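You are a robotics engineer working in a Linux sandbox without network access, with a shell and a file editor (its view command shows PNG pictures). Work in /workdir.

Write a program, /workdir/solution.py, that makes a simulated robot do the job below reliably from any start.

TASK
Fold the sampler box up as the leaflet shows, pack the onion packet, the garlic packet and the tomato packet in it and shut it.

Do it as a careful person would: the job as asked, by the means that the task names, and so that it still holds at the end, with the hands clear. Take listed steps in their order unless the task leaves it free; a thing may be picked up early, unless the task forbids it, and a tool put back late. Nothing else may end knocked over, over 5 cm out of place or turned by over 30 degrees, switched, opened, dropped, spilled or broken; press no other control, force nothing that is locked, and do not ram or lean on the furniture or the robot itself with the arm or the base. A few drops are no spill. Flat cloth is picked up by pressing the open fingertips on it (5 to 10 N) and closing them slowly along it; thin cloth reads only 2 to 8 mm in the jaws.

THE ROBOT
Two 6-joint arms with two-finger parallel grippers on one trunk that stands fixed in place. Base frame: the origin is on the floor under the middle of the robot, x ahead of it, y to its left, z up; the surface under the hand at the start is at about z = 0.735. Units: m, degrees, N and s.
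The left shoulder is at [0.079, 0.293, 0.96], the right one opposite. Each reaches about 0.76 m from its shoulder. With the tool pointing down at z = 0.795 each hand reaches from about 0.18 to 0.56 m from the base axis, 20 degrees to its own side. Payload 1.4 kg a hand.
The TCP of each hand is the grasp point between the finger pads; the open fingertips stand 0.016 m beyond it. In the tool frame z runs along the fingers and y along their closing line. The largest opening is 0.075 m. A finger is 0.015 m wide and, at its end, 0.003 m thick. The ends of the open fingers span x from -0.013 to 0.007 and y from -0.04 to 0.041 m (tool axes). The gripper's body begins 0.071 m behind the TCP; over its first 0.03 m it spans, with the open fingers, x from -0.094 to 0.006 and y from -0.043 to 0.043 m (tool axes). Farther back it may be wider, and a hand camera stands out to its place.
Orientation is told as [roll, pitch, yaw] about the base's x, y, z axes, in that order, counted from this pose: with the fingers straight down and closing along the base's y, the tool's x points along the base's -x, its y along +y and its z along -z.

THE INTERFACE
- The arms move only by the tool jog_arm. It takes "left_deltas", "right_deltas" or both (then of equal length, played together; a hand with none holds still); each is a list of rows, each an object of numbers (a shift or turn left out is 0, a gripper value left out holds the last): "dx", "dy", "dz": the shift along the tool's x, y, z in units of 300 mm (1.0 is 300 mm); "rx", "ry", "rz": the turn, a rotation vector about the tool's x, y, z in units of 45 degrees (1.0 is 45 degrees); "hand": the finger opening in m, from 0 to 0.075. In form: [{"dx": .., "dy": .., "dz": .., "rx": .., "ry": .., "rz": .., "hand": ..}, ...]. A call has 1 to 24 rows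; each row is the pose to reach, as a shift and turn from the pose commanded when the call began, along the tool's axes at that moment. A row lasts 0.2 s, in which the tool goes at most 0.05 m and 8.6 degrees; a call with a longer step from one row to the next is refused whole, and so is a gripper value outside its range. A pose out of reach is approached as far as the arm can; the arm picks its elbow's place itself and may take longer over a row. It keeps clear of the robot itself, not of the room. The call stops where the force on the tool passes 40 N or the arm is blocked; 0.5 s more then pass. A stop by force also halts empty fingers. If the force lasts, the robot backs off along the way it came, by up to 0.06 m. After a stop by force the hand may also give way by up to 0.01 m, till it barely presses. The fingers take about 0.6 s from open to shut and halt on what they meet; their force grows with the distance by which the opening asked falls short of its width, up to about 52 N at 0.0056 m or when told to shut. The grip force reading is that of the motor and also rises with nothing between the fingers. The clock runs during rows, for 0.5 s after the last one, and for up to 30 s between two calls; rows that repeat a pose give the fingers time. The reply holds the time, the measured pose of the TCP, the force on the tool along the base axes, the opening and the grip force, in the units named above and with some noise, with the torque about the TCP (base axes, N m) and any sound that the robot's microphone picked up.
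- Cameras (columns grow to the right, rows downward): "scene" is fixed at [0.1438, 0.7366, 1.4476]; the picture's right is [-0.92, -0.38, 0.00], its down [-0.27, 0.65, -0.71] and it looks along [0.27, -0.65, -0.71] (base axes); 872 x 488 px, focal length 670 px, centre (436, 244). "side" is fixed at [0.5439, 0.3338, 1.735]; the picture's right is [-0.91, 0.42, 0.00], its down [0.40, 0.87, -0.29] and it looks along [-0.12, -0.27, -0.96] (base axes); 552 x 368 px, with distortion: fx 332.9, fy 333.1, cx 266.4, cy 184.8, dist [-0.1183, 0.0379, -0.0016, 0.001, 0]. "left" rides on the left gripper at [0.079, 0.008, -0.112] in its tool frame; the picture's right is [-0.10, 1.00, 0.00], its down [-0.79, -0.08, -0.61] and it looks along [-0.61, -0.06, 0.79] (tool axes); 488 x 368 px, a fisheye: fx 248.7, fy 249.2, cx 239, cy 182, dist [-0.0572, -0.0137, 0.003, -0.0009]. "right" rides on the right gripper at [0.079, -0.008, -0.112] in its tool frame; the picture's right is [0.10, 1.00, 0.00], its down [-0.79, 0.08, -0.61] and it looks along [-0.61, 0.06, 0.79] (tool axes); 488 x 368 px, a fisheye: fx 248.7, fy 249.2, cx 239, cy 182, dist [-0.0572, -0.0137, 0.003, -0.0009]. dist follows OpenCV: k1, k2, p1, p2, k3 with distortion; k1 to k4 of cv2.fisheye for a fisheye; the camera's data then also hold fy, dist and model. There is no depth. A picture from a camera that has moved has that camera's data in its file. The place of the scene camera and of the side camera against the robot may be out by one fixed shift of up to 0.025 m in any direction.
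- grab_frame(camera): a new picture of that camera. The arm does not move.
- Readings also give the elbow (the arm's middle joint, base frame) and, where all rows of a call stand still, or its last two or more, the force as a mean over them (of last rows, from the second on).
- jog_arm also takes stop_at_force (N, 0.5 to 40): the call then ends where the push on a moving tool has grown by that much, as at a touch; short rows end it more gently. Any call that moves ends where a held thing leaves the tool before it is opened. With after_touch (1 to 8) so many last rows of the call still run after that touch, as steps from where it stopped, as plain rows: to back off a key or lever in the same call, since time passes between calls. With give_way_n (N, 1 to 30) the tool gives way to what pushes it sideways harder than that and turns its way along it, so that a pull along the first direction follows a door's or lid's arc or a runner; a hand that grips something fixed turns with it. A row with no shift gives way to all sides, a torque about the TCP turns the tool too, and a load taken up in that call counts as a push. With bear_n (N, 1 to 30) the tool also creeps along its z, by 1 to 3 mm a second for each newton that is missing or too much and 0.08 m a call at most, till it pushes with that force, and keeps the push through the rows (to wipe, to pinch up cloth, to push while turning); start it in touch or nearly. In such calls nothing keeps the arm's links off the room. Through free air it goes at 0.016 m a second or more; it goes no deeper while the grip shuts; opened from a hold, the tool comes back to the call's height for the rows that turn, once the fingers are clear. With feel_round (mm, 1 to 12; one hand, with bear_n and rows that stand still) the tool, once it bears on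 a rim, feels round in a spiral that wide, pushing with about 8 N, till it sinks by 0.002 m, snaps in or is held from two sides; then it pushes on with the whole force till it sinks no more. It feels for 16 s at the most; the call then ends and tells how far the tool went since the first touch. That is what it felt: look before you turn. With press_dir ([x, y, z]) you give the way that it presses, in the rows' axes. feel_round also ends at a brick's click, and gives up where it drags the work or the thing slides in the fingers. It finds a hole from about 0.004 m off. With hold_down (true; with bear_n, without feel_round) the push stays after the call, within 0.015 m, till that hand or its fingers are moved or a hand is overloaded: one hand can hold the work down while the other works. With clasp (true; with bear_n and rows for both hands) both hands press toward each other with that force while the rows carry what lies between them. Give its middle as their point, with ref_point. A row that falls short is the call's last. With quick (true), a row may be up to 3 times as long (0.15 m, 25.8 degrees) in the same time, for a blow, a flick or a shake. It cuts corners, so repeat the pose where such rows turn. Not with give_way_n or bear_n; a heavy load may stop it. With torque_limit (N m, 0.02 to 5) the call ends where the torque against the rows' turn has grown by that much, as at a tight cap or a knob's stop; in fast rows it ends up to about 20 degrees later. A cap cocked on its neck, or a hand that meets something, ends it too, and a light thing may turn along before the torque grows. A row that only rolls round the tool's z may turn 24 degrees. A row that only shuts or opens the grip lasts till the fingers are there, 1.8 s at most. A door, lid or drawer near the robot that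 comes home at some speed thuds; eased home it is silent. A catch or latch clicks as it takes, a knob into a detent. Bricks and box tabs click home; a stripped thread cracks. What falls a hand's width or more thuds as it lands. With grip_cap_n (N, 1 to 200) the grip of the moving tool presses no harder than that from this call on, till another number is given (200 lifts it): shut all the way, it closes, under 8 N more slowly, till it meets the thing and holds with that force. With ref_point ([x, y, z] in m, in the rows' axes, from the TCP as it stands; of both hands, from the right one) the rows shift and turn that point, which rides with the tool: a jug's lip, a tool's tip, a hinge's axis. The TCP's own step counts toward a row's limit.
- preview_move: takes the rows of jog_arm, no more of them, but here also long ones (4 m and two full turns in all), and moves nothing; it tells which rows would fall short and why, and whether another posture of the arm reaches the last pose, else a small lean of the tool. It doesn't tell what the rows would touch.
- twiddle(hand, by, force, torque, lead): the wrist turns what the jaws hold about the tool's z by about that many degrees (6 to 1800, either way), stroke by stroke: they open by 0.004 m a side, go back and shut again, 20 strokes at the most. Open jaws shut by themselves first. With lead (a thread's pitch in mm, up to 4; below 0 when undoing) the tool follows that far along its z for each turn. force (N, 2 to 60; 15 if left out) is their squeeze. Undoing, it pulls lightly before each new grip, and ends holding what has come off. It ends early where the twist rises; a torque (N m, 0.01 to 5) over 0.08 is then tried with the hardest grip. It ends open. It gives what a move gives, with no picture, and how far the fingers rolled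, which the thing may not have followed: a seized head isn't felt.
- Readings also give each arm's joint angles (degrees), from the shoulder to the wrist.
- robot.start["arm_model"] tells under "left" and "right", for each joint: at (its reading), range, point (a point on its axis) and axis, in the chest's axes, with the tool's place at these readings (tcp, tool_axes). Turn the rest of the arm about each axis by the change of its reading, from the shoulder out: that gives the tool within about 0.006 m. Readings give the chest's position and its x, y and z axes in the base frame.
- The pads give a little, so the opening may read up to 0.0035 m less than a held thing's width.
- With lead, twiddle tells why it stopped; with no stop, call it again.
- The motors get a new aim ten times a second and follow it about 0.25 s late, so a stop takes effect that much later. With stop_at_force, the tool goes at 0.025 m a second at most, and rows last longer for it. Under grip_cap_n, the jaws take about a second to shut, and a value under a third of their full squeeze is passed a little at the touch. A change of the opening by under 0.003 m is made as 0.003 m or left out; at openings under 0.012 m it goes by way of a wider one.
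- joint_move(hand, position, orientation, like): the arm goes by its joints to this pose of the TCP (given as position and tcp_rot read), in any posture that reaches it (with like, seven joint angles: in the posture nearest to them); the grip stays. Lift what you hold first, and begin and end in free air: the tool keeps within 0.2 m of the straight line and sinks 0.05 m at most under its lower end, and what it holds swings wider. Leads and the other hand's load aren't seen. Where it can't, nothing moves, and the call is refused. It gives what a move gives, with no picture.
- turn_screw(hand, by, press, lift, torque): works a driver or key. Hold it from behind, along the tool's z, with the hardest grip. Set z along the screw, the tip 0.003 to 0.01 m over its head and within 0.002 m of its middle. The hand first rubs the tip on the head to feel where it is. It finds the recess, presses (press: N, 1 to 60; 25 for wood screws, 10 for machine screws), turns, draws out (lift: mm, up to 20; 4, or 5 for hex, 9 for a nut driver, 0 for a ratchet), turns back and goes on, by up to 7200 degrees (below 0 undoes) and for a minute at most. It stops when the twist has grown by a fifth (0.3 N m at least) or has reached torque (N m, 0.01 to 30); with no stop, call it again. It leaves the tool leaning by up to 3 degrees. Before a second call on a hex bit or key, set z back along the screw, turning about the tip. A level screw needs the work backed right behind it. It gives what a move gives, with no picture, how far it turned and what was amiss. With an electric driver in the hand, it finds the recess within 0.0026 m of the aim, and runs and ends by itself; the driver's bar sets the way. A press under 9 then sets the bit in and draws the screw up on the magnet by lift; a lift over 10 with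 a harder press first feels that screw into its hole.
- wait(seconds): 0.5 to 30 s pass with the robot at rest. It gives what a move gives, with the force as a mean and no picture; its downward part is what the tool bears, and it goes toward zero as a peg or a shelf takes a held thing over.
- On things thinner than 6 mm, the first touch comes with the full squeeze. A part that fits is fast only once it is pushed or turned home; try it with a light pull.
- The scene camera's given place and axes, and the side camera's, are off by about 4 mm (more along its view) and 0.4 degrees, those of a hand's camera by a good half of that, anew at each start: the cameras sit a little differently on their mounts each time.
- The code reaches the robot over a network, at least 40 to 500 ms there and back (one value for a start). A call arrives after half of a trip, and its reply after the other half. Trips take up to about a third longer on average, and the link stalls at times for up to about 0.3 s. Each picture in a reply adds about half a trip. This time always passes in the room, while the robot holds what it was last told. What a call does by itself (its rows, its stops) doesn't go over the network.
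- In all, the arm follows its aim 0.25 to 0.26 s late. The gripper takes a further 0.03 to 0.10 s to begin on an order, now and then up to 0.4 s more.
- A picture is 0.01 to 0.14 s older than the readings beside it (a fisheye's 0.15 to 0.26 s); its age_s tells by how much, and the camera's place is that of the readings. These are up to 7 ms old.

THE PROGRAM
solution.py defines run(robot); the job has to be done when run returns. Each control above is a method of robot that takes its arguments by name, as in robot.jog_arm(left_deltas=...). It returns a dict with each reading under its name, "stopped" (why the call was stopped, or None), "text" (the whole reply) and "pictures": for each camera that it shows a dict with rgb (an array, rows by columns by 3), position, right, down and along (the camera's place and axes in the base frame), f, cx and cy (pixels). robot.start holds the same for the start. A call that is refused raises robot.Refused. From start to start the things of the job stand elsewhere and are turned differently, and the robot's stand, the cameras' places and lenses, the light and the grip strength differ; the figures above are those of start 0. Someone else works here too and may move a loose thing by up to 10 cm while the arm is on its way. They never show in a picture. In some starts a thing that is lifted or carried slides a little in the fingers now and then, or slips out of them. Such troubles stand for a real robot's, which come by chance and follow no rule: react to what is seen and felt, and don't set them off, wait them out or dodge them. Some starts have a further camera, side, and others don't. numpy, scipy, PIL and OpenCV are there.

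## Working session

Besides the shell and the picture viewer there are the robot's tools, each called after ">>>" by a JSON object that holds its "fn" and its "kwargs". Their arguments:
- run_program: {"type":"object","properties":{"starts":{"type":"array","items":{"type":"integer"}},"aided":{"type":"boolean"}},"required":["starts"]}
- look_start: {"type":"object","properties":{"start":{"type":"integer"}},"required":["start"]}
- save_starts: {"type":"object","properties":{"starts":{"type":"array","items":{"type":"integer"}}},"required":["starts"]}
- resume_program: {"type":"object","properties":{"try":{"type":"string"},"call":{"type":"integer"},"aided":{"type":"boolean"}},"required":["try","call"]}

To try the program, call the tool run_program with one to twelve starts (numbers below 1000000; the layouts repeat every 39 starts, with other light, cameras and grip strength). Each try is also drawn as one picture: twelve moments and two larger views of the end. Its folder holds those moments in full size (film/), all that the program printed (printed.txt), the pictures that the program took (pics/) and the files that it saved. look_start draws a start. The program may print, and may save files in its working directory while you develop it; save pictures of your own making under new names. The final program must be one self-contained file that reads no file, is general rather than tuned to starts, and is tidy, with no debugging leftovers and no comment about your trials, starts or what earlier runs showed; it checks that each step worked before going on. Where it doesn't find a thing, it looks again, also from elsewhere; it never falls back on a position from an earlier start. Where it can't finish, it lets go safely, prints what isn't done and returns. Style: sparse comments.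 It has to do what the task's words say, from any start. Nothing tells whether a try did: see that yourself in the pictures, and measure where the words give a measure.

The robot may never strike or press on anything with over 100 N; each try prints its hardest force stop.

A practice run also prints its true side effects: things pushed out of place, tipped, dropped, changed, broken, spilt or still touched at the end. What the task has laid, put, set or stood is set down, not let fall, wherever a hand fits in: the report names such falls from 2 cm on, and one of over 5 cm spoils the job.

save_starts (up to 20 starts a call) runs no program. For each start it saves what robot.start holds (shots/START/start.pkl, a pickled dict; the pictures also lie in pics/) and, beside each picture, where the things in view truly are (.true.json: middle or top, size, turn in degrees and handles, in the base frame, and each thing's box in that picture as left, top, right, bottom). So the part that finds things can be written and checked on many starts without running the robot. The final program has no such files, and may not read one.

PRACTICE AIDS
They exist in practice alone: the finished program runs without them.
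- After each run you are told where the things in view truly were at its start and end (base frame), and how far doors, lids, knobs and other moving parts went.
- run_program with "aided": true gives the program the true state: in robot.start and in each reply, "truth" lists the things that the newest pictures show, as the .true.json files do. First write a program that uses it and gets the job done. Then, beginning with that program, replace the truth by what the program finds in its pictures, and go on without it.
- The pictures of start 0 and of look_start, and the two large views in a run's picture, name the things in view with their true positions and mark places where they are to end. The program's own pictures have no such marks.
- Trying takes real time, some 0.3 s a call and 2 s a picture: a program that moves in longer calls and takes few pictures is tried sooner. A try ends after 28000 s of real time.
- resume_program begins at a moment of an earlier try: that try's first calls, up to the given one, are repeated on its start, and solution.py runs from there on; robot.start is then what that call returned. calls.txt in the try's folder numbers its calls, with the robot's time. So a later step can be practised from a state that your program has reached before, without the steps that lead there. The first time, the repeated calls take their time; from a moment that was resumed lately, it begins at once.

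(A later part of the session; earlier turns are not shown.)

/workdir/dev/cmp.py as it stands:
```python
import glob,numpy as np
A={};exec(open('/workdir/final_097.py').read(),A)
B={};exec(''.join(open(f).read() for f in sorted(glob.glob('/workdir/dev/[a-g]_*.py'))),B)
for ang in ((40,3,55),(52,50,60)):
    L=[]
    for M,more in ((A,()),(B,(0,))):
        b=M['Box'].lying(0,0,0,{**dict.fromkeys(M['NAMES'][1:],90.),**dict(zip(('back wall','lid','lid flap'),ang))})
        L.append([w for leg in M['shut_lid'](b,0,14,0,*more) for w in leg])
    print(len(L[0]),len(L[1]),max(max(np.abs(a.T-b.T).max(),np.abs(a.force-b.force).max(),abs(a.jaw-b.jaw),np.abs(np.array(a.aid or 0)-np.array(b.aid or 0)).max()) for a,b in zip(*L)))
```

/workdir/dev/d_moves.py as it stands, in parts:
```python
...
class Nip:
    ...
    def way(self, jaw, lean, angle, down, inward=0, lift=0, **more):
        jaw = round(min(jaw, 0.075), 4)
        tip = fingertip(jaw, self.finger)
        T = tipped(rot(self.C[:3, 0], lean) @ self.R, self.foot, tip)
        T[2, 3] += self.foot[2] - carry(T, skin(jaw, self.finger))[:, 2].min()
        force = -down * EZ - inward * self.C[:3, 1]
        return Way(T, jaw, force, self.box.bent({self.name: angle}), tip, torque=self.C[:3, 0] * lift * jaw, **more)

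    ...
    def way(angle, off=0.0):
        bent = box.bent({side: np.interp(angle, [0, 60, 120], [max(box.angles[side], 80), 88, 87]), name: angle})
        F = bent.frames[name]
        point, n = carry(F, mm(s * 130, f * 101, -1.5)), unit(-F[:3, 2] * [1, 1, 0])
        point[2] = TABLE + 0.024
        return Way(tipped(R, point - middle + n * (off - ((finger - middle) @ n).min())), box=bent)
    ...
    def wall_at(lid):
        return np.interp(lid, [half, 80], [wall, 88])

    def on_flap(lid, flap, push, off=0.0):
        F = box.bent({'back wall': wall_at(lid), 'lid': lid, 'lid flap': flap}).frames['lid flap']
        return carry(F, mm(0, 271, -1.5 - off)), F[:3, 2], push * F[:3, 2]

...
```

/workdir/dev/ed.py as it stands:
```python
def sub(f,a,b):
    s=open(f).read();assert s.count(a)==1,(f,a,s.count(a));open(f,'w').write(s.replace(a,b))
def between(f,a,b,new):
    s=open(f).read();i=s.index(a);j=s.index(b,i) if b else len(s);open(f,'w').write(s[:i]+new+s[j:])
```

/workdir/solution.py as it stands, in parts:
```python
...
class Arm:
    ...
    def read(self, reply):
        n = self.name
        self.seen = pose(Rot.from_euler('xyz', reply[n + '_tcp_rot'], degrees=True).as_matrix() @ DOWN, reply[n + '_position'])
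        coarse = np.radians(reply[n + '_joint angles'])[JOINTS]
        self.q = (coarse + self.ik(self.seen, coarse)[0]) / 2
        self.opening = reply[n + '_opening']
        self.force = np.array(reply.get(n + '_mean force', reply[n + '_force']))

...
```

```bash
cd /workdir && grep -n "def shut_lid" -A60 final_097.py
```

```text
1253:def shut_lid(box, spot, side, yaw):
1254-    """One hand lays the lid over, its other finger behind the back wall, and in the end presses it down.
1255-    The second hand backs the box at first; then it bears on the flap and leads it in behind the front wall."""
1256-    back, lid, flap = (box.angles[name] for name in ('back wall', 'lid', 'lid flap'))
1257-    leans = [20, 36, 42, 36, 24] if lid < 30 else [45, 58, 49, 34, 24]
1258-
1259-    def way(back, lid, push, aid=None, jaw=0.075, off=0.0):
1260-        R = leaning(np.eye(4), yaw, np.interp(back + lid, [100, 130, 140, 160, 180], leans), side)
1261-        way = behind_lid(box.bent({'lid flap': 95} if lid > 65 else {}), R, spot, back, lid, push, off, jaw, aid=aid)
1262-        return way.but(force=way.force - 0.85 * aid[2][1] * EY) if aid else way
1263-
1264-    def at(y, z):
1265-        return mm(0, y, z) + TABLE * EZ, EY, np.zeros(3)
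1266-
1267-    def on_flap(lid, flap, push, off=0.0):
1268-        F = box.bent({'back wall': 88, 'lid': lid, 'lid flap': flap}).frames['lid flap']
1269-        return carry(F, mm(0, 271, -1.5 - off)), F[:3, 2], push * F[:3, 2]
1270-
1271-    def holding(*aids):
1272-        return [way(88, 64, 2.5, aid, 0.066) for aid in aids]
1273-    if lid < 30:
1274-        over = [way(b, l, 1.5) for b, l in np.linspace((back, lid), (88, max(lid, 2)), 4)] + [way(88, l, 2.5) for l in (12, 24, 36, 50) if l > lid]
1275-        held = way(88, 64, 3)
1276-    else:
1277-        over = [way(b, l, 1.5) for b, l in np.linspace((back, lid), (max(back, 69), 59), 3)]
1278-        over += [way(b, 58, 0, jaw=0.066).but(force=-5 * EY) for b in (74, 82, 90) if b > back]
1279-        held = way(88, 64, 3, jaw=0.066)
1280-    start, inside, away = way(back, lid, 0, off=0.024 if lid < 30 else 0.016), on_flap(80, 104, 4), at(-100, 72)
1281-    last = way(90, 90, 0, away)
1282-    return [Leg([start.free(0.05 * EZ)], speed=0.1), Leg([start]), Leg(over, speed=0.05), Leg([held], firm=3, speed=0.04),
1283-            Leg(holding(at(-104, 50), at(-104, 100), on_flap(63, flap, 0, 8)), speed=0.1),
1284-            Leg(holding(on_flap(64, flap, 0.5), on_flap(65, flap + 12, 2), on_flap(66, 92, 3.5), on_flap(67, 108, 4)), firm=5, speed=0.03),
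1285-            Leg([way(88, 68, 5, on_flap(68, 108, 4), 0.066), way(88, 74, 6, on_flap(74, 108, 4), 0.065), way(88, 80, 7, inside, 0.064)], firm=5, speed=0.02),
1286-            Leg([way(88, 82, 7, at(-68, 58), 0.063), way(88, 86, 7, away), way(88, 92, 9, away)], 1, speed=0.03),
1287-            Leg([last.but(T=shifted(last.T, mm(0, y, z))) for y, z in ((0, 0), (14, 12), (48, 36))], speed=0.04)]
1288-
1289-
1290-# ---------------------------------------------------------------- choosing strokes and places
1291-
1292-def other(hand):
1293-    return HANDS[1 - HANDS.index(hand)]
1294-
1295-
1296-HOLD_AXES = [(0.0, leaning(np.eye(4), yaw)) for yaw in range(0, 360, 45)]
1297-HOLD_AXES += [((lean / 75) ** 2, rot(EZ, way) @ leaning(np.eye(4), yaw, lean))
1298-              for lean in (18, 35) for way in range(0, 360, 45) for yaw in range(0, 360, 45)]
1299-
1300-
1301-class Holds:
1302-    """Poses at which the second hand may pin the card down with a force, or else stand in the way of the box."""
1303-
1304-    def __init__(self, poses, costs, down):
1305-        self.poses, self.costs, self.down = np.array(poses), np.array(costs), down
1306-        self.off = 0.012 * (EZ if down else -EY)
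1307-
1308-    def cleared(self, states):
1309-        flat, hand = [n for n in NAMES if all(abs(b.angles.get(m, 0)) < 4 for b in states for m in lineage(n))], balls(self.poses, 0)
1310-        clear = np.min([off_card(box, hand[..., :3], HAND[:, 3], flat + ([] if self.down else STANDING)) for box in states], 0)
1311-        tips = carry(self.poses, TIP)
1312-        keep = (clear > 0.003) & ((np.min([PANELS[n].outside(tips) for n in flat], 0) < -0.008) | (not self.down))
1313-        return Holds(self.poses[keep], (self.costs + np.maximum(1 - clear / 0.02, 0) ** 2 / 3)[keep], self.down)
```

```bash
cd /workdir/dev && grep -n "def shut_lid" *.py; grep -n "def shut_lid" -A110 d_moves.py; grep -n "def shut" -A75 g_job.py
```

```text
d_moves.py:286:def shut_lid(box, spot, side, yaw, rise):
286:def shut_lid(box, spot, side, yaw, rise):
287-    """One hand, `rise` mm higher than reckoned, lays the lid over, its other finger behind the back wall, and presses it down.
288-    The second hand backs the box at first; then it bears on the flap and leads it in behind the front wall.
289-    A lid that has lost its spring would not follow the finger back up, so its flap is turned in where it stands."""
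290-    back, lid, flap = (box.angles[name] for name in ('back wall', 'lid', 'lid flap'))
291-    leans, limp = [20, 36, 42, 36, 24] if lid < 30 else [45, 58, 49, 34, 24], back > 72 and lid > 45
292-    wall, half, bear = (back + 1, min(lid + 2, 66), 0) if limp else (88, 64, 2.5)
293-
294-    def way(back, lid, push, aid=None, jaw=0.075, off=0.0):
295-        R = leaning(np.eye(4), yaw, np.interp(back + lid, [100, 130, 140, 160, 180], leans), side)
296-        way = behind_lid(box.bent({'lid flap': 95} if lid > 65 else {}), R, spot, back, lid, push, off, jaw, aid=aid)
297-        return way.but(T=shifted(way.T, mm(0, 0, rise)), force=way.force - (0.85 * aid[2][1] * EY if aid else 0))
298-
299-    def at(y, z):
300-        return mm(0, y, z) + TABLE * EZ, EY, np.zeros(3)
301-
302-    def wall_at(lid):
303-        return np.interp(lid, [half, 80], [wall, 88])
304-
305-    def on_flap(lid, flap, push, off=0.0):
306-        F = box.bent({'back wall': wall_at(lid), 'lid': lid, 'lid flap': flap}).frames['lid flap']
307-        return carry(F, mm(0, 271, -1.5 - off)), F[:3, 2], push * F[:3, 2]
308-
309-    def holding(*aids):
310-        return [way(wall, half, bear, aid, 0.066) for aid in aids]
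311-    if lid < 30:
312-        over = [way(b, l, 1.5) for b, l in np.linspace((back, lid), (88, max(lid, 2)), 4)] + [way(88, l, 2.5) for l in (12, 24, 36, 50) if l > lid]
313-        held = way(88, 64, 3)
314-    elif limp:
315-        over, held = [way(wall, half, 0, off=0.005)], way(wall, half, 0, jaw=0.066)
316-    else:
317-        over = [way(b, l, 1.5) for b, l in np.linspace((back, lid), (max(back, 69), 59), 3)]
318-        over += [way(b, 58, 0, jaw=0.066).but(force=-5 * EY) for b in (74, 82, 90) if b > back]
319-        held = way(88, 64, 3, jaw=0.066)
320-    start, away = way(back, lid, 0, off=0.024 if lid < 30 else 0.016), at(-100, 72)
321-    sinking = [way(wall_at(l), l, bear + push, on_flap(l, 108, 4), jaw) for l, push, jaw in np.linspace((half + 4, 2.5, 0.066), (80, 4.5, 0.064), 3)]
322-    last = way(90, 90, 0, away)
323-    return [Leg([start.free(0.05 * EZ)], speed=0.1), Leg([start]), Leg(over, speed=0.05), Leg([held], firm=3, speed=0.04),
324-            Leg(holding(at(-104, 50), at(-104, 100), on_flap(half - 1, flap, 0, 8)), speed=0.1),
325-            Leg(holding(*(on_flap(half + n, *how) for n, how in enumerate(((flap, 0.5), (flap + 12, 2), (92, 3.5), (108, 4))))), firm=5, speed=0.03),
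326-            Leg(sinking, firm=5, speed=0.02),
327-            Leg([way(88, 82, 7, at(-68, 58), 0.063), way(88, 86, 7, away), way(88, 92, 9, away)], 1, speed=0.03),
328-            Leg([last.but(T=shifted(last.T, mm(0, y, z))) for y, z in ((0, 0), (14, 12), (48, 36))], speed=0.04)]
329-
330-
331-def pry_lid(box, R, spot):
332-    """Closed fingers get under a flap that has stayed outside, and raise the lid by it."""
333-    def way(y, z, lid):
334-        return Way(touching(R, mm(spot, y, z) + TABLE * EZ, EY), box=box.bent({'lid': lid, 'lid flap': 55}))
335-    return [Leg([way(-106, 60, 85)], speed=0.1), Leg([way(-106, 22, 85)]),
336-            Leg([way(-70, 22, 85), way(-69, 58, 73), way(-58, 90, 62), way(-45, 114, 52)], speed=0.03),
337-            Leg([way(-65, 110, 52), way(-95, 110, 52)])]
174:    def shut(self):
175-        """A lid may stay ajar with its flap outside, and is raised again, or with a wing on a packet's edge, and is pressed past it."""
176-        def work(task):
177-            self.attempt([task], lambda name: {'back wall': (22, 92), 'lid': (-6, 100), 'lid flap': (0, 100)}, {'back wall': 60, 'lid': 56})
178-        self.setbacks = []
179-        for rise in (0, 0, 5, -5, 0, 9):
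180-            if self.box.slope('lid') <= LID_DOWN:
181-                work(shut_task(self.box, rise))
182-            for seconds in (0, 0.5, 0, 5, 10):
183-                if LID_DOWN < self.box.slope('lid') < LID_SHUT:
184-                    work(settle_task(self.box, seconds) if seconds else pry_task(self.box))
185-            if self.box.slope('lid') >= LID_SHUT:
186-                return
187-        raise Trouble('the lid will not stay shut')
188-
189-    def check_wings(self):
190-        self.measure(dict.fromkeys(WINGS, (-25, 100)))
191-        for name in WINGS:
192-            if self.box.angles[name] < 45:
193-                raise Trouble('the %s has not gone into the box' % name)
194-
195-    def steps(self):
196-        return [self.survey, self.fold_sides, self.fold_ears, self.lock_front, self.tuck_back_ears, self.fold_lid_edges, self.raise_back,
197-                self.pack, self.shut, self.check_wings]
198-
199-    def carry_out(self, step):
200-        """Do a step, and once more if it goes wrong. Gives what is amiss then, or None."""
201-        for _ in range(2):
202-            try:
203-                return step()
204-            except Exception as trouble:
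205-                amiss = trouble
206-                self.recover()
207-        return amiss
208-
209-
210-def run(robot):
211-    job = Job(robot)
212-    steps = job.steps()
213-    for n, step in enumerate(steps):
214-        amiss = job.carry_out(step)
215-        if amiss:
216-            print('Stopped: %s. Not done: %s.' % (amiss, ', '.join(left.__name__.replace('_', ' ') for left in steps[n:])))
217-            return
218-    job.recover()
219-    print('The box is folded, packed and shut.')
```

```bash
cd /workdir/dev && python3 - <<'E'
from ed import *
sub('d_moves.py',"""    sinking = [way(wall_at(l), l, bear + push, on_flap(l, 108, 4), jaw) for l, push, jaw in np.linspace((half + 4, 2.5, 0.066), (80, 4.5, 0.064), 3)]
""","""    sinking = [way(wall_at(l), l, bear + push, on_flap(l, turned, 4), jaw)
               for l, turned, push, jaw in zip(np.linspace(half + 4, 80, 3), (108, 108, 104), (2.5, 3.5, 4.5), (0.066, 0.065, 0.064))]
""")
E
python3 cmp.py; cat [a-g]_*.py > ../solution.py && python3 unused.py; wc ../solution.py
```

```text
27 27 0.0
25 25 0.0
unused arg closed rig 1189
unused arg clicked arm 1192
longest [149, 152, 153, 153, 154, 154, 154, 155, 156, 157]
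['            self.logs = logs = np.log(cv2.GaussianBlur(self.rgb.astype(np.float32), (0, 0), 0.7) + 4)', 'def packet_print(name, yaw, cell, flipped):', '        _, score, _, (j, i) = cv2.minMaxLoc(cv2.matchTemplate(inks, packet_print(name, yaw, cell, flipped), cv2.TM_CCORR))', "            print('Stopped: %s. Not done: %s.' % (amiss, ', '.join(left.__name__.replace('_', ' ') for left in steps[n:])))", "    print('The box is folded, packed and shut.')"]
  2223  15251 116183 ../solution.py
```

```bash
cd /workdir && cp solution.py final_111.py && python3 -c "
import ast;ast.parse(open('solution.py').read())" && grep -n "#" solution.py | head -40; grep -n "open(\|pickle\|truth\|imwrite" solution.py; grep -n "print(" solution.py; sed -n 1,60p dev/fin.py
```

```text
28:# ---------------------------------------------------------------- geometry
114:# ---------------------------------------------------------------- arms
318:                    grip = grip if grip > 0.016 else way.grip  # small steps near shut get lost
358:# ---------------------------------------------------------------- cameras
436:# ---------------------------------------------------------------- the box
563:# ---------------------------------------------------------------- seeing the box
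783:# ---------------------------------------------------------------- reach and clearance
888:# ---------------------------------------------------------------- the table and the packets
997:# ---------------------------------------------------------------- strokes
998:# A stroke is a list of Legs. It is laid out for a box at the origin, and begins and ends in free air.
1335:# ---------------------------------------------------------------- choosing strokes and places
1577:        height = 139 if box.angles['back wall'] > 28 else 129  # over any packets
1633:# ---------------------------------------------------------------- getting about
1769:    # ------------------------------------------------------------ looking
1887:    # ------------------------------------------------------------ running strokes
2007:# ---------------------------------------------------------------- the job
894:def packet_print(name, yaw, cell, flipped):
916:        _, score, _, (j, i) = cv2.minMaxLoc(cv2.matchTemplate(inks, packet_print(name, yaw, cell, flipped), cv2.TM_CCORR))
2220:            print('Stopped: %s. Not done: %s.' % (amiss, ', '.join(left.__name__.replace('_', ' ') for left in steps[n:])))
2223:    print('The box is folded, packed and shut.')
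import sys,glob,cv2,numpy as np,os,re
run=sys.argv[1]
def num(f): return int(os.path.basename(f).split('_')[0])
def colour(im):
    h=cv2.cvtColor(im,cv2.COLOR_BGR2HSV)
    return ((h[...,1]>120)&(h[...,2]>70)&((h[...,0]<5)|(h[...,0]>35))).sum()
tiles=[]
for d in sorted(glob.glob('/workdir/runs/%s_start*'%run)):
    hands=sorted([f for f in glob.glob(d+'/pics/*.png') if re.search('_(left|right).png',f)],key=num)
    last=hands[-2:]
    cand=hands[-16:-4]
    # the latest pictures in which coloured packets show
    sc=[colour(cv2.imread(f)) for f in cand]
    ok=[f for f,s in zip(cand,sc) if s>0.55*max(sc)]
    for f in (ok[-1],last[0] if len(sys.argv)<3 else last[1]):
        im=cv2.imread(f); im=cv2.resize(im,(400,302),interpolation=cv2.INTER_AREA)
        cv2.putText(im,d.split('start')[1]+' '+os.path.basename(f)[:-4],(4,16),0,.55,(0,255,255),2)
        tiles.append(im)
while len(tiles)%4: tiles.append(tiles[0]*0)
cv2.imwrite('/workdir/pics/r.png',np.vstack([np.hstack(tiles[i:i+4]) for i in range(0,len(tiles),4)]))
```

>>> {"fn": "run_program", "kwargs": {"starts": [400001,400004,400007,400010,400013,400016,400019,400022,400025,400028,400031,400034]}}

```text
start 400001: the program ran to its end; ended at 1831 s after 1352 calls; force stops 0; side effects: none; picture: runs/111_start400001/film.png
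truly, at the start (base frame, m): sampler box middle [0.402, 0.133, 0.736], turned -8.0 degrees; onion packet middle [0.401, -0.296, 0.751], turned 103.0 degrees; sampler box inside top [0.402, 0.135, 0.738], turned -8.0 degrees; garlic packet middle [0.377, -0.212, 0.751], turned 106.0 degrees; tomato packet middle [0.352, -0.127, 0.751], turned 109.0 degrees; sampler box left front ear middle [0.269, 0.056, 0.736], turned to -0.0 degrees (shut 90.0, open 0.0); sampler box left side middle [0.283, 0.15, 0.736], turned to 0.0 degrees (shut 90.0, open 0.0); sampler box front wall middle [0.388, 0.041, 0.736], turned to -0.0 degrees (shut 90.0, open 0.0); sampler box wall top middle [0.385, 0.015, 0.736], turned to -0.0 degrees (shut 90.0, open 0.0); packet tray middle [0.377, -0.212, 0.74], turned 16.0 degrees; sampler box inner wall middle [0.381, -0.012, 0.736], turned to 0.0 degrees (shut 90.0, open 0.0); sampler box left back ear middle [0.296, 0.241, 0.736], turned to 0.0 degrees (shut 90.0, open 0.0); sampler box back wall middle [0.415, 0.225, 0.736], turned to -0.0 degrees (shut 90.0, open 0.0); sampler box right front ear middle [0.507, 0.022, 0.736], turned to -0.0 degrees (shut 90.0, open 0.0); sampler box right side middle [0.521, 0.116, 0.736], turned to 0.0 degrees (shut 90.0, open 0.0); sampler box left lid wing middle [0.319, 0.33, 0.736], turned to 0.0 degrees (shut 90.0, open 0.0)
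truly, at the end (base frame, m): sampler box middle [0.329, 0.098, 0.736], turned -19.0 degrees; sampler box inside top [0.329, 0.1, 0.738], turned -19.0 degrees; sampler box left back ear middle [0.284, 0.183, 0.76], turned to 89.5 degrees (shut 90.0, open 0.0); sampler box back wall middle [0.352, 0.164, 0.76], turned to 87.5 degrees (shut 90.0, open 0.0); packet tray middle [0.377, -0.212, 0.74], turned 16.0 degrees; sampler box left lid wing middle [0.244, 0.132, 0.762], turned to 93.8 degrees (shut 90.0, open 0.0); sampler box lid middle [0.331, 0.105, 0.78], turned to 95.4 degrees (shut 90.0, open 0.0); sampler box left side middle [0.237, 0.13, 0.76], turned to 89.7 degrees (shut 90.0, open 0.0); sampler box wall top middle [0.307, 0.036, 0.784], turned to 90.4 degrees (shut 90.0, open 0.0); sampler box right side middle [0.42, 0.066, 0.76], turned to 89.7 degrees (shut 90.0, open 0.0); sampler box inner wall middle [0.308, 0.039, 0.76], turned to 88.7 degrees (shut 90.0, open 0.0); sampler box front wall middle [0.306, 0.032, 0.76], turned to 89.4 degrees (shut 90.0, open 0.0)
truly, parts that move: sampler box left front ear turns from 90 (shut) to 0 (open) degrees: -0 at the start, -16.3 to 122.9 on the way, 89.6 at the end; sampler box left side turns from 90 (shut) to 0 (open) degrees: 0 at the start, 0 to 143.8 on the way, 89.7 at the end; sampler box front wall turns from 90 (shut) to 0 (open) degrees: -0 at the start, -5.7 to 92.2 on the way, 89.4 at the end; sampler box wall top turns from 90 (shut) to 0 (open) degrees: -0 at the start, -0.2 to 112 on the way, 90.4 at the end; sampler box inner wall turns from 90 (shut) to 0 (open) degrees: 0 at the start, -9 to 110.3 on the way, 88.7 at the end; sampler box left back ear turns from 90 (shut) to 0 (open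) degrees: 0 at the start, -16.6 to 164.5 on the way, 89.5 at the end; sampler box back wall turns from 90 (shut) to 0 (open) degrees: -0 at the start, -0.7 to 90.6 on the way, 87.5 at the end; sampler box right front ear turns from 90 (shut) to 0 (open) degrees: -0 at the start, -4.2 to 136.9 on the way, 89.6 at the end
The box is folded, packed and shut.

start 400004: the program ran to its end; ended at 1789 s after 1154 calls; force stops 0; side effects: none; picture: runs/111_start400004/film.png
truly, at the start (base frame, m): sampler box middle [0.342, 0.111, 0.736], turned -12.0 degrees; onion packet middle [0.524, -0.096, 0.751], turned -150.0 degrees; sampler box inside top [0.342, 0.112, 0.738], turned -12.0 degrees; garlic packet middle [0.45, -0.144, 0.751], turned -147.0 degrees; tomato packet middle [0.376, -0.191, 0.751], turned -144.0 degrees; sampler box front wall middle [0.322, 0.02, 0.736], turned to -0.0 degrees (shut 90.0, open 0.0); sampler box left side middle [0.224, 0.136, 0.736], turned to 0.0 degrees (shut 90.0, open 0.0); sampler box wall top middle [0.317, -0.006, 0.736], turned to -0.0 degrees (shut 90.0, open 0.0); sampler box back wall middle [0.361, 0.201, 0.736], turned to -0.0 degrees (shut 90.0, open 0.0); packet tray middle [0.45, -0.144, 0.74], turned 123.0 degrees; sampler box left front ear middle [0.204, 0.043, 0.736], turned to -0.0 degrees (shut 90.0, open 0.0); sampler box inner wall middle [0.311, -0.032, 0.736], turned to 0.0 degrees (shut 90.0, open 0.0); sampler box right side middle [0.459, 0.085, 0.736], turned to 0.0 degrees (shut 90.0, open 0.0); sampler box left back ear middle [0.244, 0.226, 0.736], turned to 0.0 degrees (shut 90.0, open 0.0); sampler box right front ear middle [0.439, -0.007, 0.736], turned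 to -0.0 degrees (shut 90.0, open 0.0); sampler box right back ear middle [0.478, 0.176, 0.736], turned to 0.0 degrees (shut 90.0, open 0.0)
truly, at the end (base frame, m): sampler box middle [0.349, 0.134, 0.736], turned 1.0 degrees; onion packet middle [0.524, -0.096, 0.751], turned -150.0 degrees; sampler box inside top [0.349, 0.136, 0.738], turned 1.0 degrees; garlic packet middle [0.45, -0.144, 0.751], turned -147.0 degrees; tomato packet middle [0.376, -0.191, 0.751], turned -144.0 degrees; sampler box lid flap middle [0.343, 0.397, 0.737], turned to 0.2 degrees (shut 90.0, open 0.0); sampler box lid middle [0.345, 0.314, 0.736], turned to -0.0 degrees (shut 90.0, open 0.0); sampler box left lid wing middle [0.235, 0.314, 0.737], turned to 0.3 degrees (shut 90.0, open 0.0); sampler box left back ear middle [0.27, 0.208, 0.764], turned to 67.8 degrees (shut 90.0, open 0.0); sampler box back wall middle [0.347, 0.227, 0.736], turned to 0.0 degrees (shut 90.0, open 0.0); sampler box right back ear middle [0.423, 0.211, 0.764], turned to 69.9 degrees (shut 90.0, open 0.0); sampler box right lid wing middle [0.454, 0.32, 0.737], turned to 0.1 degrees (shut 90.0, open 0.0); packet tray middle [0.45, -0.144, 0.74], turned 123.0 degrees; sampler box left side middle [0.248, 0.131, 0.76], turned to 78.7 degrees (shut 90.0, open 0.0); sampler box right side middle [0.45, 0.136, 0.76], turned to 80.4 degrees (shut 90.0, open 0.0); sampler box left front ear middle [0.278, 0.058, 0.765], turned to 74.2 degrees (shut 90.0, open 0.0)
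truly, parts that move: sampler box front wall turns from 90 (shut) to 0 (open) degrees: -0 at the start, -4.7 to 93.7 on the way, 41.6 at the end; sampler box left side turns from 90 (shut) to 0 (open) degrees: 0 at the start, 0 to 138.3 on the way, 78.7 at the end; sampler box wall top turns from 90 (shut) to 0 (open) degrees: -0 at the start, -0.3 to 111.5 on the way, 48.3 at the end; sampler box back wall turns from 90 (shut) to 0 (open) degrees: -0 at the start, -0.4 to 1.3 on the way, 0 at the end; sampler box left front ear turns from 90 (shut) to 0 (open) degrees: -0 at the start, -6.1 to 125.3 on the way, 74.2 at the end; sampler box inner wall turns from 90 (shut) to 0 (open) degrees: 0 at the start, -7.5 to 15.8 on the way, 3 at the end; sampler box right side turns from 90 (shut) to 0 (open) degrees: 0 at the start, 0 to 138.5 on the way, 80.4 at the end; sampler box left back ear turns from 90 (shut) to 0 (open) degrees: 0 at the start, -6.1 to 123.1 on the way, 67.8 at the end
Stopped: the front wall will not stay up. Not done: lock front, tuck back ears, fold lid edges, raise back, pack, shut, check wings.

start 400007: the program ran to its end; ended at 1719 s after 1157 calls; force stops 0; side effects: none; picture: runs/111_start400007/film.png
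truly, at the start (base frame, m): sampler box middle [0.526, 0.245, 0.736], turned -45.0 degrees; onion packet middle [0.477, -0.249, 0.751], turned 105.0 degrees; sampler box inside top [0.528, 0.246, 0.738], turned -45.0 degrees; garlic packet middle [0.45, -0.165, 0.751], turned 108.0 degrees; tomato packet middle [0.423, -0.081, 0.751], turned 111.0 degrees; packet tray middle [0.45, -0.165, 0.74], turned 18.0 degrees; sampler box inner wall middle [0.424, 0.141, 0.736], turned to 0.0 degrees (shut 90.0, open 0.0); sampler box left front ear middle [0.374, 0.262, 0.736], turned to -0.0 degrees (shut 90.0, open 0.0); sampler box wall top middle [0.442, 0.16, 0.736], turned to -0.0 degrees (shut 90.0, open 0.0); sampler box front wall middle [0.461, 0.179, 0.736], turned to -0.0 degrees (shut 90.0, open 0.0); sampler box left side middle [0.441, 0.329, 0.736], turned to 0.0 degrees (shut 90.0, open 0.0); sampler box right front ear middle [0.545, 0.093, 0.736], turned to -0.0 degrees (shut 90.0, open 0.0); sampler box right side middle [0.612, 0.161, 0.736], turned to 0.0 degrees (shut 90.0, open 0.0); sampler box left back ear middle [0.506, 0.395, 0.736], turned to 0.0 degrees (shut 90.0, open 0.0); sampler box back wall middle [0.592, 0.311, 0.736], turned to -0.0 degrees (shut 90.0, open 0.0)
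truly, at the end (base frame, m): sampler box inside top [0.39, 0.113, 0.738], turned 15.0 degrees; sampler box back wall middle [0.372, 0.179, 0.76], turned to 87.5 degrees (shut 90.0, open 0.0); sampler box lid middle [0.389, 0.118, 0.78], turned to 95.3 degrees (shut 90.0, open 0.0); sampler box left lid wing middle [0.302, 0.092, 0.763], turned to 94.1 degrees (shut 90.0, open 0.0); sampler box left side middle [0.298, 0.086, 0.76], turned to 89.7 degrees (shut 90.0, open 0.0); sampler box right side middle [0.484, 0.136, 0.76], turned to 89.7 degrees (shut 90.0, open 0.0); packet tray middle [0.45, -0.165, 0.74], turned 18.0 degrees; sampler box wall top middle [0.408, 0.047, 0.783], turned to 92.5 degrees (shut 90.0, open 0.0); sampler box inner wall middle [0.407, 0.051, 0.76], turned to 86.6 degrees (shut 90.0, open 0.0); sampler box front wall middle [0.409, 0.044, 0.76], turned to 89.4 degrees (shut 90.0, open 0.0)
truly, parts that move: sampler box inner wall turns from 90 (shut) to 0 (open) degrees: 0 at the start, -7 to 109.7 on the way, 86.6 at the end; sampler box left front ear turns from 90 (shut) to 0 (open) degrees: -0 at the start, -20.5 to 125.9 on the way, 89.6 at the end; sampler box wall top turns from 90 (shut) to 0 (open) degrees: -0 at the start, -0.4 to 123.9 on the way, 92.5 at the end; sampler box front wall turns from 90 (shut) to 0 (open) degrees: -0 at the start, -0.2 to 91.9 on the way, 89.4 at the end; sampler box left side turns from 90 (shut) to 0 (open) degrees: 0 at the start, 0 to 145.6 on the way, 89.7 at the end; sampler box right front ear turns from 90 (shut) to 0 (open) degrees: -0 at the start, -7 to 123.6 on the way, 89.6 at the end; sampler box right side turns from 90 (shut) to 0 (open) degrees: 0 at the start, 0 to 139.6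 on the way, 89.7 at the end; sampler box left back ear turns from 90 (shut) to 0 (open) degrees: 0 at the start, -20.8 to 166.2 on the way, 89.4 at the end
The box is folded, packed and shut.

start 400010: the program ran to its end; ended at 1532 s after 1042 calls; force stops 0; side effects: none; picture: runs/111_start400010/film.png
truly, at the start (base frame, m): sampler box middle [0.332, 0.078, 0.736], turned -137.0 degrees; onion packet middle [0.453, -0.453, 0.751], turned 104.0 degrees; sampler box inside top [0.333, 0.077, 0.738], turned -137.0 degrees; garlic packet middle [0.428, -0.368, 0.751], turned 107.0 degrees; tomato packet middle [0.403, -0.284, 0.751], turned 110.0 degrees; sampler box right side middle [0.244, -0.004, 0.736], turned to 0.0 degrees (shut 90.0, open 0.0); sampler box right back ear middle [0.306, -0.071, 0.736], turned to 0.0 degrees (shut 90.0, open 0.0); packet tray middle [0.428, -0.368, 0.74], turned 17.0 degrees; sampler box right front ear middle [0.18, 0.066, 0.736], turned to -0.0 degrees (shut 90.0, open 0.0); sampler box back wall middle [0.395, 0.01, 0.736], turned to -0.0 degrees (shut 90.0, open 0.0); sampler box right lid wing middle [0.376, -0.131, 0.736], turned to 0.0 degrees (shut 90.0, open 0.0); sampler box front wall middle [0.269, 0.146, 0.736], turned to -0.0 degrees (shut 90.0, open 0.0); sampler box lid middle [0.454, -0.055, 0.736], turned to -0.0 degrees (shut 90.0, open 0.0); sampler box wall top middle [0.251, 0.166, 0.736], turned to -0.0 degrees (shut 90.0, open 0.0); sampler box inner wall middle [0.233, 0.185, 0.736], turned to 0.0 degrees (shut 90.0, open 0.0); sampler box left side middle [0.421, 0.159, 0.736], turned to 0.0 degrees (shut 90.0, open 0.0)
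truly, at the end (base frame, m): sampler box inside top [0.306, 0.068, 0.738], turned -161.0 degrees; sampler box wall top middle [0.284, 0.132, 0.784], turned to 88.9 degrees (shut 90.0, open 0.0); packet tray middle [0.428, -0.368, 0.74], turned 17.0 degrees; sampler box front wall middle [0.283, 0.135, 0.76], turned to 89.4 degrees (shut 90.0, open 0.0); sampler box inner wall middle [0.285, 0.128, 0.761], turned to 90.3 degrees (shut 90.0, open 0.0); sampler box lid flap middle [0.286, 0.124, 0.761], turned to 85.6 degrees (shut 90.0, open 0.0); sampler box lid middle [0.307, 0.063, 0.782], turned to 94.1 degrees (shut 90.0, open 0.0); sampler box left side middle [0.396, 0.101, 0.76], turned to 89.8 degrees (shut 90.0, open 0.0); sampler box left lid wing middle [0.394, 0.095, 0.764], turned to 90.0 degrees (shut 90.0, open 0.0); sampler box right lid wing middle [0.221, 0.036, 0.764], turned to 94.0 degrees (shut 90.0, open 0.0); sampler box right side middle [0.214, 0.038, 0.76], turned to 89.6 degrees (shut 90.0, open 0.0); sampler box back wall middle [0.328, 0.003, 0.76], turned to 87.4 degrees (shut 90.0, open 0.0)
truly, parts that move: sampler box right side turns from 90 (shut) to 0 (open) degrees: 0 at the start, 0 to 139.7 on the way, 89.6 at the end; sampler box right back ear turns from 90 (shut) to 0 (open) degrees: 0 at the start, -7.5 to 162.1 on the way, 89.4 at the end; sampler box right front ear turns from 90 (shut) to 0 (open) degrees: -0 at the start, -7.3 to 122.9 on the way, 89.6 at the end; sampler box back wall turns from 90 (shut) to 0 (open) degrees: -0 at the start, -3.2 to 90.6 on the way, 87.4 at the end; sampler box right lid wing turns from 90 (shut) to 0 (open) degrees: 0 at the start, 0 to 165.5 on the way, 94 at the end; sampler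 box front wall turns from 90 (shut) to 0 (open) degrees: -0 at the start, -5.1 to 93.3 on the way, 89.4 at the end; sampler box lid turns from 90 (shut) to 0 (open) degrees: -0 at the start, -1 to 94.1 on the way, 94.1 at the end; sampler box wall top turns from 90 (shut) to 0 (open) degrees: -0 at the start, -0.4 to 107.3 on the way, 88.9 at the end
The box is folded, packed and shut.

start 400013: the program ran to its end; ended at 1695 s after 1106 calls; force stops 0; side effects: none; picture: runs/111_start400013/film.png
truly, at the start (base frame, m): sampler box middle [0.379, 0.184, 0.736], turned -88.0 degrees; onion packet middle [0.551, -0.16, 0.751], turned 146.0 degrees; sampler box inside top [0.38, 0.184, 0.738], turned -88.0 degrees; garlic packet middle [0.475, -0.115, 0.751], turned 149.0 degrees; tomato packet middle [0.399, -0.071, 0.751], turned 152.0 degrees; sampler box front wall middle [0.286, 0.18, 0.736], turned to -0.0 degrees (shut 90.0, open 0.0); sampler box wall top middle [0.259, 0.179, 0.736], turned to -0.0 degrees (shut 90.0, open 0.0); sampler box left side middle [0.374, 0.304, 0.736], turned to 0.0 degrees (shut 90.0, open 0.0); sampler box inner wall middle [0.233, 0.178, 0.736], turned to 0.0 degrees (shut 90.0, open 0.0); sampler box back wall middle [0.471, 0.187, 0.736], turned to -0.0 degrees (shut 90.0, open 0.0); sampler box left front ear middle [0.279, 0.3, 0.736], turned to -0.0 degrees (shut 90.0, open 0.0); sampler box right side middle [0.383, 0.064, 0.736], turned to 0.0 degrees (shut 90.0, open 0.0); sampler box right front ear middle [0.288, 0.06, 0.736], turned to -0.0 degrees (shut 90.0, open 0.0); sampler box left back ear middle [0.466, 0.307, 0.736], turned to 0.0 degrees (shut 90.0, open 0.0); sampler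 box right back ear middle [0.475, 0.067, 0.736], turned to 0.0 degrees (shut 90.0, open 0.0); sampler box lid middle [0.559, 0.19, 0.736], turned to -0.0 degrees (shut 90.0, open 0.0)
truly, at the end (base frame, m): sampler box middle [0.327, 0.12, 0.736], turned 0.0 degrees; sampler box inside top [0.327, 0.121, 0.738], turned 0.0 degrees; sampler box back wall middle [0.327, 0.19, 0.76], turned to 87.5 degrees (shut 90.0, open 0.0); sampler box left back ear middle [0.257, 0.186, 0.76], turned to 89.5 degrees (shut 90.0, open 0.0); sampler box lid middle [0.327, 0.127, 0.78], turned to 95.2 degrees (shut 90.0, open 0.0); sampler box left lid wing middle [0.236, 0.125, 0.763], turned to 92.4 degrees (shut 90.0, open 0.0); sampler box left side middle [0.231, 0.12, 0.76], turned to 89.7 degrees (shut 90.0, open 0.0); sampler box right side middle [0.424, 0.12, 0.76], turned to 89.7 degrees (shut 90.0, open 0.0); sampler box wall top middle [0.327, 0.054, 0.784], turned to 90.6 degrees (shut 90.0, open 0.0); sampler box lid flap middle [0.327, 0.062, 0.758], turned to 84.4 degrees (shut 90.0, open 0.0); sampler box inner wall middle [0.327, 0.057, 0.76], turned to 88.5 degrees (shut 90.0, open 0.0); sampler box front wall middle [0.327, 0.05, 0.76], turned to 89.4 degrees (shut 90.0, open 0.0); packet tray middle [0.475, -0.115, 0.74], turned 59.0 degrees
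truly, parts that move: sampler box front wall turns from 90 (shut) to 0 (open) degrees: -0 at the start, -0.2 to 91.9 on the way, 89.4 at the end; sampler box wall top turns from 90 (shut) to 0 (open) degrees: -0 at the start, -0.1 to 112.7 on the way, 90.6 at the end; sampler box left side turns from 90 (shut) to 0 (open) degrees: 0 at the start, 0 to 139.3 on the way, 89.7 at the end; sampler box inner wall turns from 90 (shut) to 0 (open) degrees: 0 at the start, -3.8 to 110.3 on the way, 88.5 at the end; sampler box back wall turns from 90 (shut) to 0 (open) degrees: -0 at the start, -2.3 to 90.6 on the way, 87.5 at the end; sampler box left front ear turns from 90 (shut) to 0 (open) degrees: -0 at the start, -6.7 to 124.8 on the way, 89.6 at the end; sampler box right side turns from 90 (shut) to 0 (open) degrees: 0 at the start, 0 to 140.9 on the way, 89.7 at the end; sampler box right front ear turns from 90 (shut) to 0 (open) degrees: -0 at the start, -9.7 to 122.9 on the way, 89.6 at the end
The box is folded, packed and shut.

start 400016: the program ran to its end; ended at 1405 s after 1008 calls; force stops 0; side effects: none; picture: runs/111_start400016/film.png
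truly, at the start (base frame, m): sampler box middle [0.496, 0.081, 0.736], turned 73.0 degrees; onion packet middle [0.331, -0.339, 0.751], turned 21.0 degrees; sampler box inside top [0.495, 0.082, 0.738], turned 73.0 degrees; garlic packet middle [0.411, -0.303, 0.751], turned 24.0 degrees; tomato packet middle [0.492, -0.268, 0.751], turned 27.0 degrees; sampler box left lid wing middle [0.289, 0.029, 0.736], turned to 0.0 degrees (shut 90.0, open 0.0); packet tray middle [0.411, -0.303, 0.74], turned -66.0 degrees; sampler box lid middle [0.323, 0.133, 0.736], turned to -0.0 degrees (shut 90.0, open 0.0); sampler box left back ear middle [0.374, -0.007, 0.736], turned to 0.0 degrees (shut 90.0, open 0.0); sampler box lid flap middle [0.244, 0.157, 0.736], turned to 0.0 degrees (shut 90.0, open 0.0); sampler box back wall middle [0.407, 0.108, 0.736], turned to -0.0 degrees (shut 90.0, open 0.0); sampler box left side middle [0.462, -0.034, 0.736], turned to 0.0 degrees (shut 90.0, open 0.0); sampler box right lid wing middle [0.352, 0.239, 0.736], turned to 0.0 degrees (shut 90.0, open 0.0); sampler box right back ear middle [0.442, 0.223, 0.736], turned to 0.0 degrees (shut 90.0, open 0.0); sampler box left front ear middle [0.553, -0.061, 0.736], turned to -0.0 degrees (shut 90.0, open 0.0); sampler box right side middle [0.53, 0.197, 0.736], turned to 0.0 degrees (shut 90.0, open 0.0)
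truly, at the end (base frame, m): sampler box middle [0.355, 0.07, 0.736], turned -18.0 degrees; sampler box inside top [0.355, 0.071, 0.738], turned -18.0 degrees; packet tray middle [0.411, -0.303, 0.74], turned -66.0 degrees; sampler box back wall middle [0.376, 0.137, 0.76], turned to 87.5 degrees (shut 90.0, open 0.0); sampler box left lid wing middle [0.27, 0.102, 0.762], turned to 93.9 degrees (shut 90.0, open 0.0); sampler box left side middle [0.263, 0.099, 0.76], turned to 89.7 degrees (shut 90.0, open 0.0); sampler box lid middle [0.357, 0.076, 0.78], turned to 95.4 degrees (shut 90.0, open 0.0); sampler box wall top middle [0.335, 0.007, 0.784], turned to 90.4 degrees (shut 90.0, open 0.0); sampler box lid flap middle [0.337, 0.015, 0.758], turned to 84.2 degrees (shut 90.0, open 0.0); sampler box inner wall middle [0.336, 0.01, 0.76], turned to 88.7 degrees (shut 90.0, open 0.0); sampler box right side middle [0.447, 0.04, 0.76], turned to 89.7 degrees (shut 90.0, open 0.0); sampler box front wall middle [0.334, 0.004, 0.76], turned to 89.4 degrees (shut 90.0, open 0.0)
truly, parts that move: sampler box left lid wing turns from 90 (shut) to 0 (open) degrees: 0 at the start, 0 to 162.3 on the way, 93.9 at the end; sampler box lid turns from 90 (shut) to 0 (open) degrees: -0 at the start, -0.7 to 95.4 on the way, 95.4 at the end; sampler box left back ear turns from 90 (shut) to 0 (open) degrees: 0 at the start, -6.3 to 165.3 on the way, 89.4 at the end; sampler box lid flap turns from 90 (shut) to 0 (open) degrees: 0 at the start, 0 to 113.9 on the way, 84.2 at the end; sampler box back wall turns from 90 (shut) to 0 (open) degrees: -0 at the start, -2.7 to 90.6 on the way, 87.5 at the end; sampler box left side turns from 90 (shut) to 0 (open) degrees: 0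 at the start, 0 to 138.9 on the way, 89.7 at the end; sampler box right lid wing turns from 90 (shut) to 0 (open) degrees: 0 at the start, 0 to 165 on the way, 94.8 at the end; sampler box right back ear turns from 90 (shut) to 0 (open) degrees: 0 at the start, -6.7 to 156.6 on the way, 89.5 at the end
The box is folded, packed and shut.

start 400019: the program ran to its end; ended at 1772 s after 1119 calls; force stops 0; side effects: none; picture: runs/111_start400019/film.png
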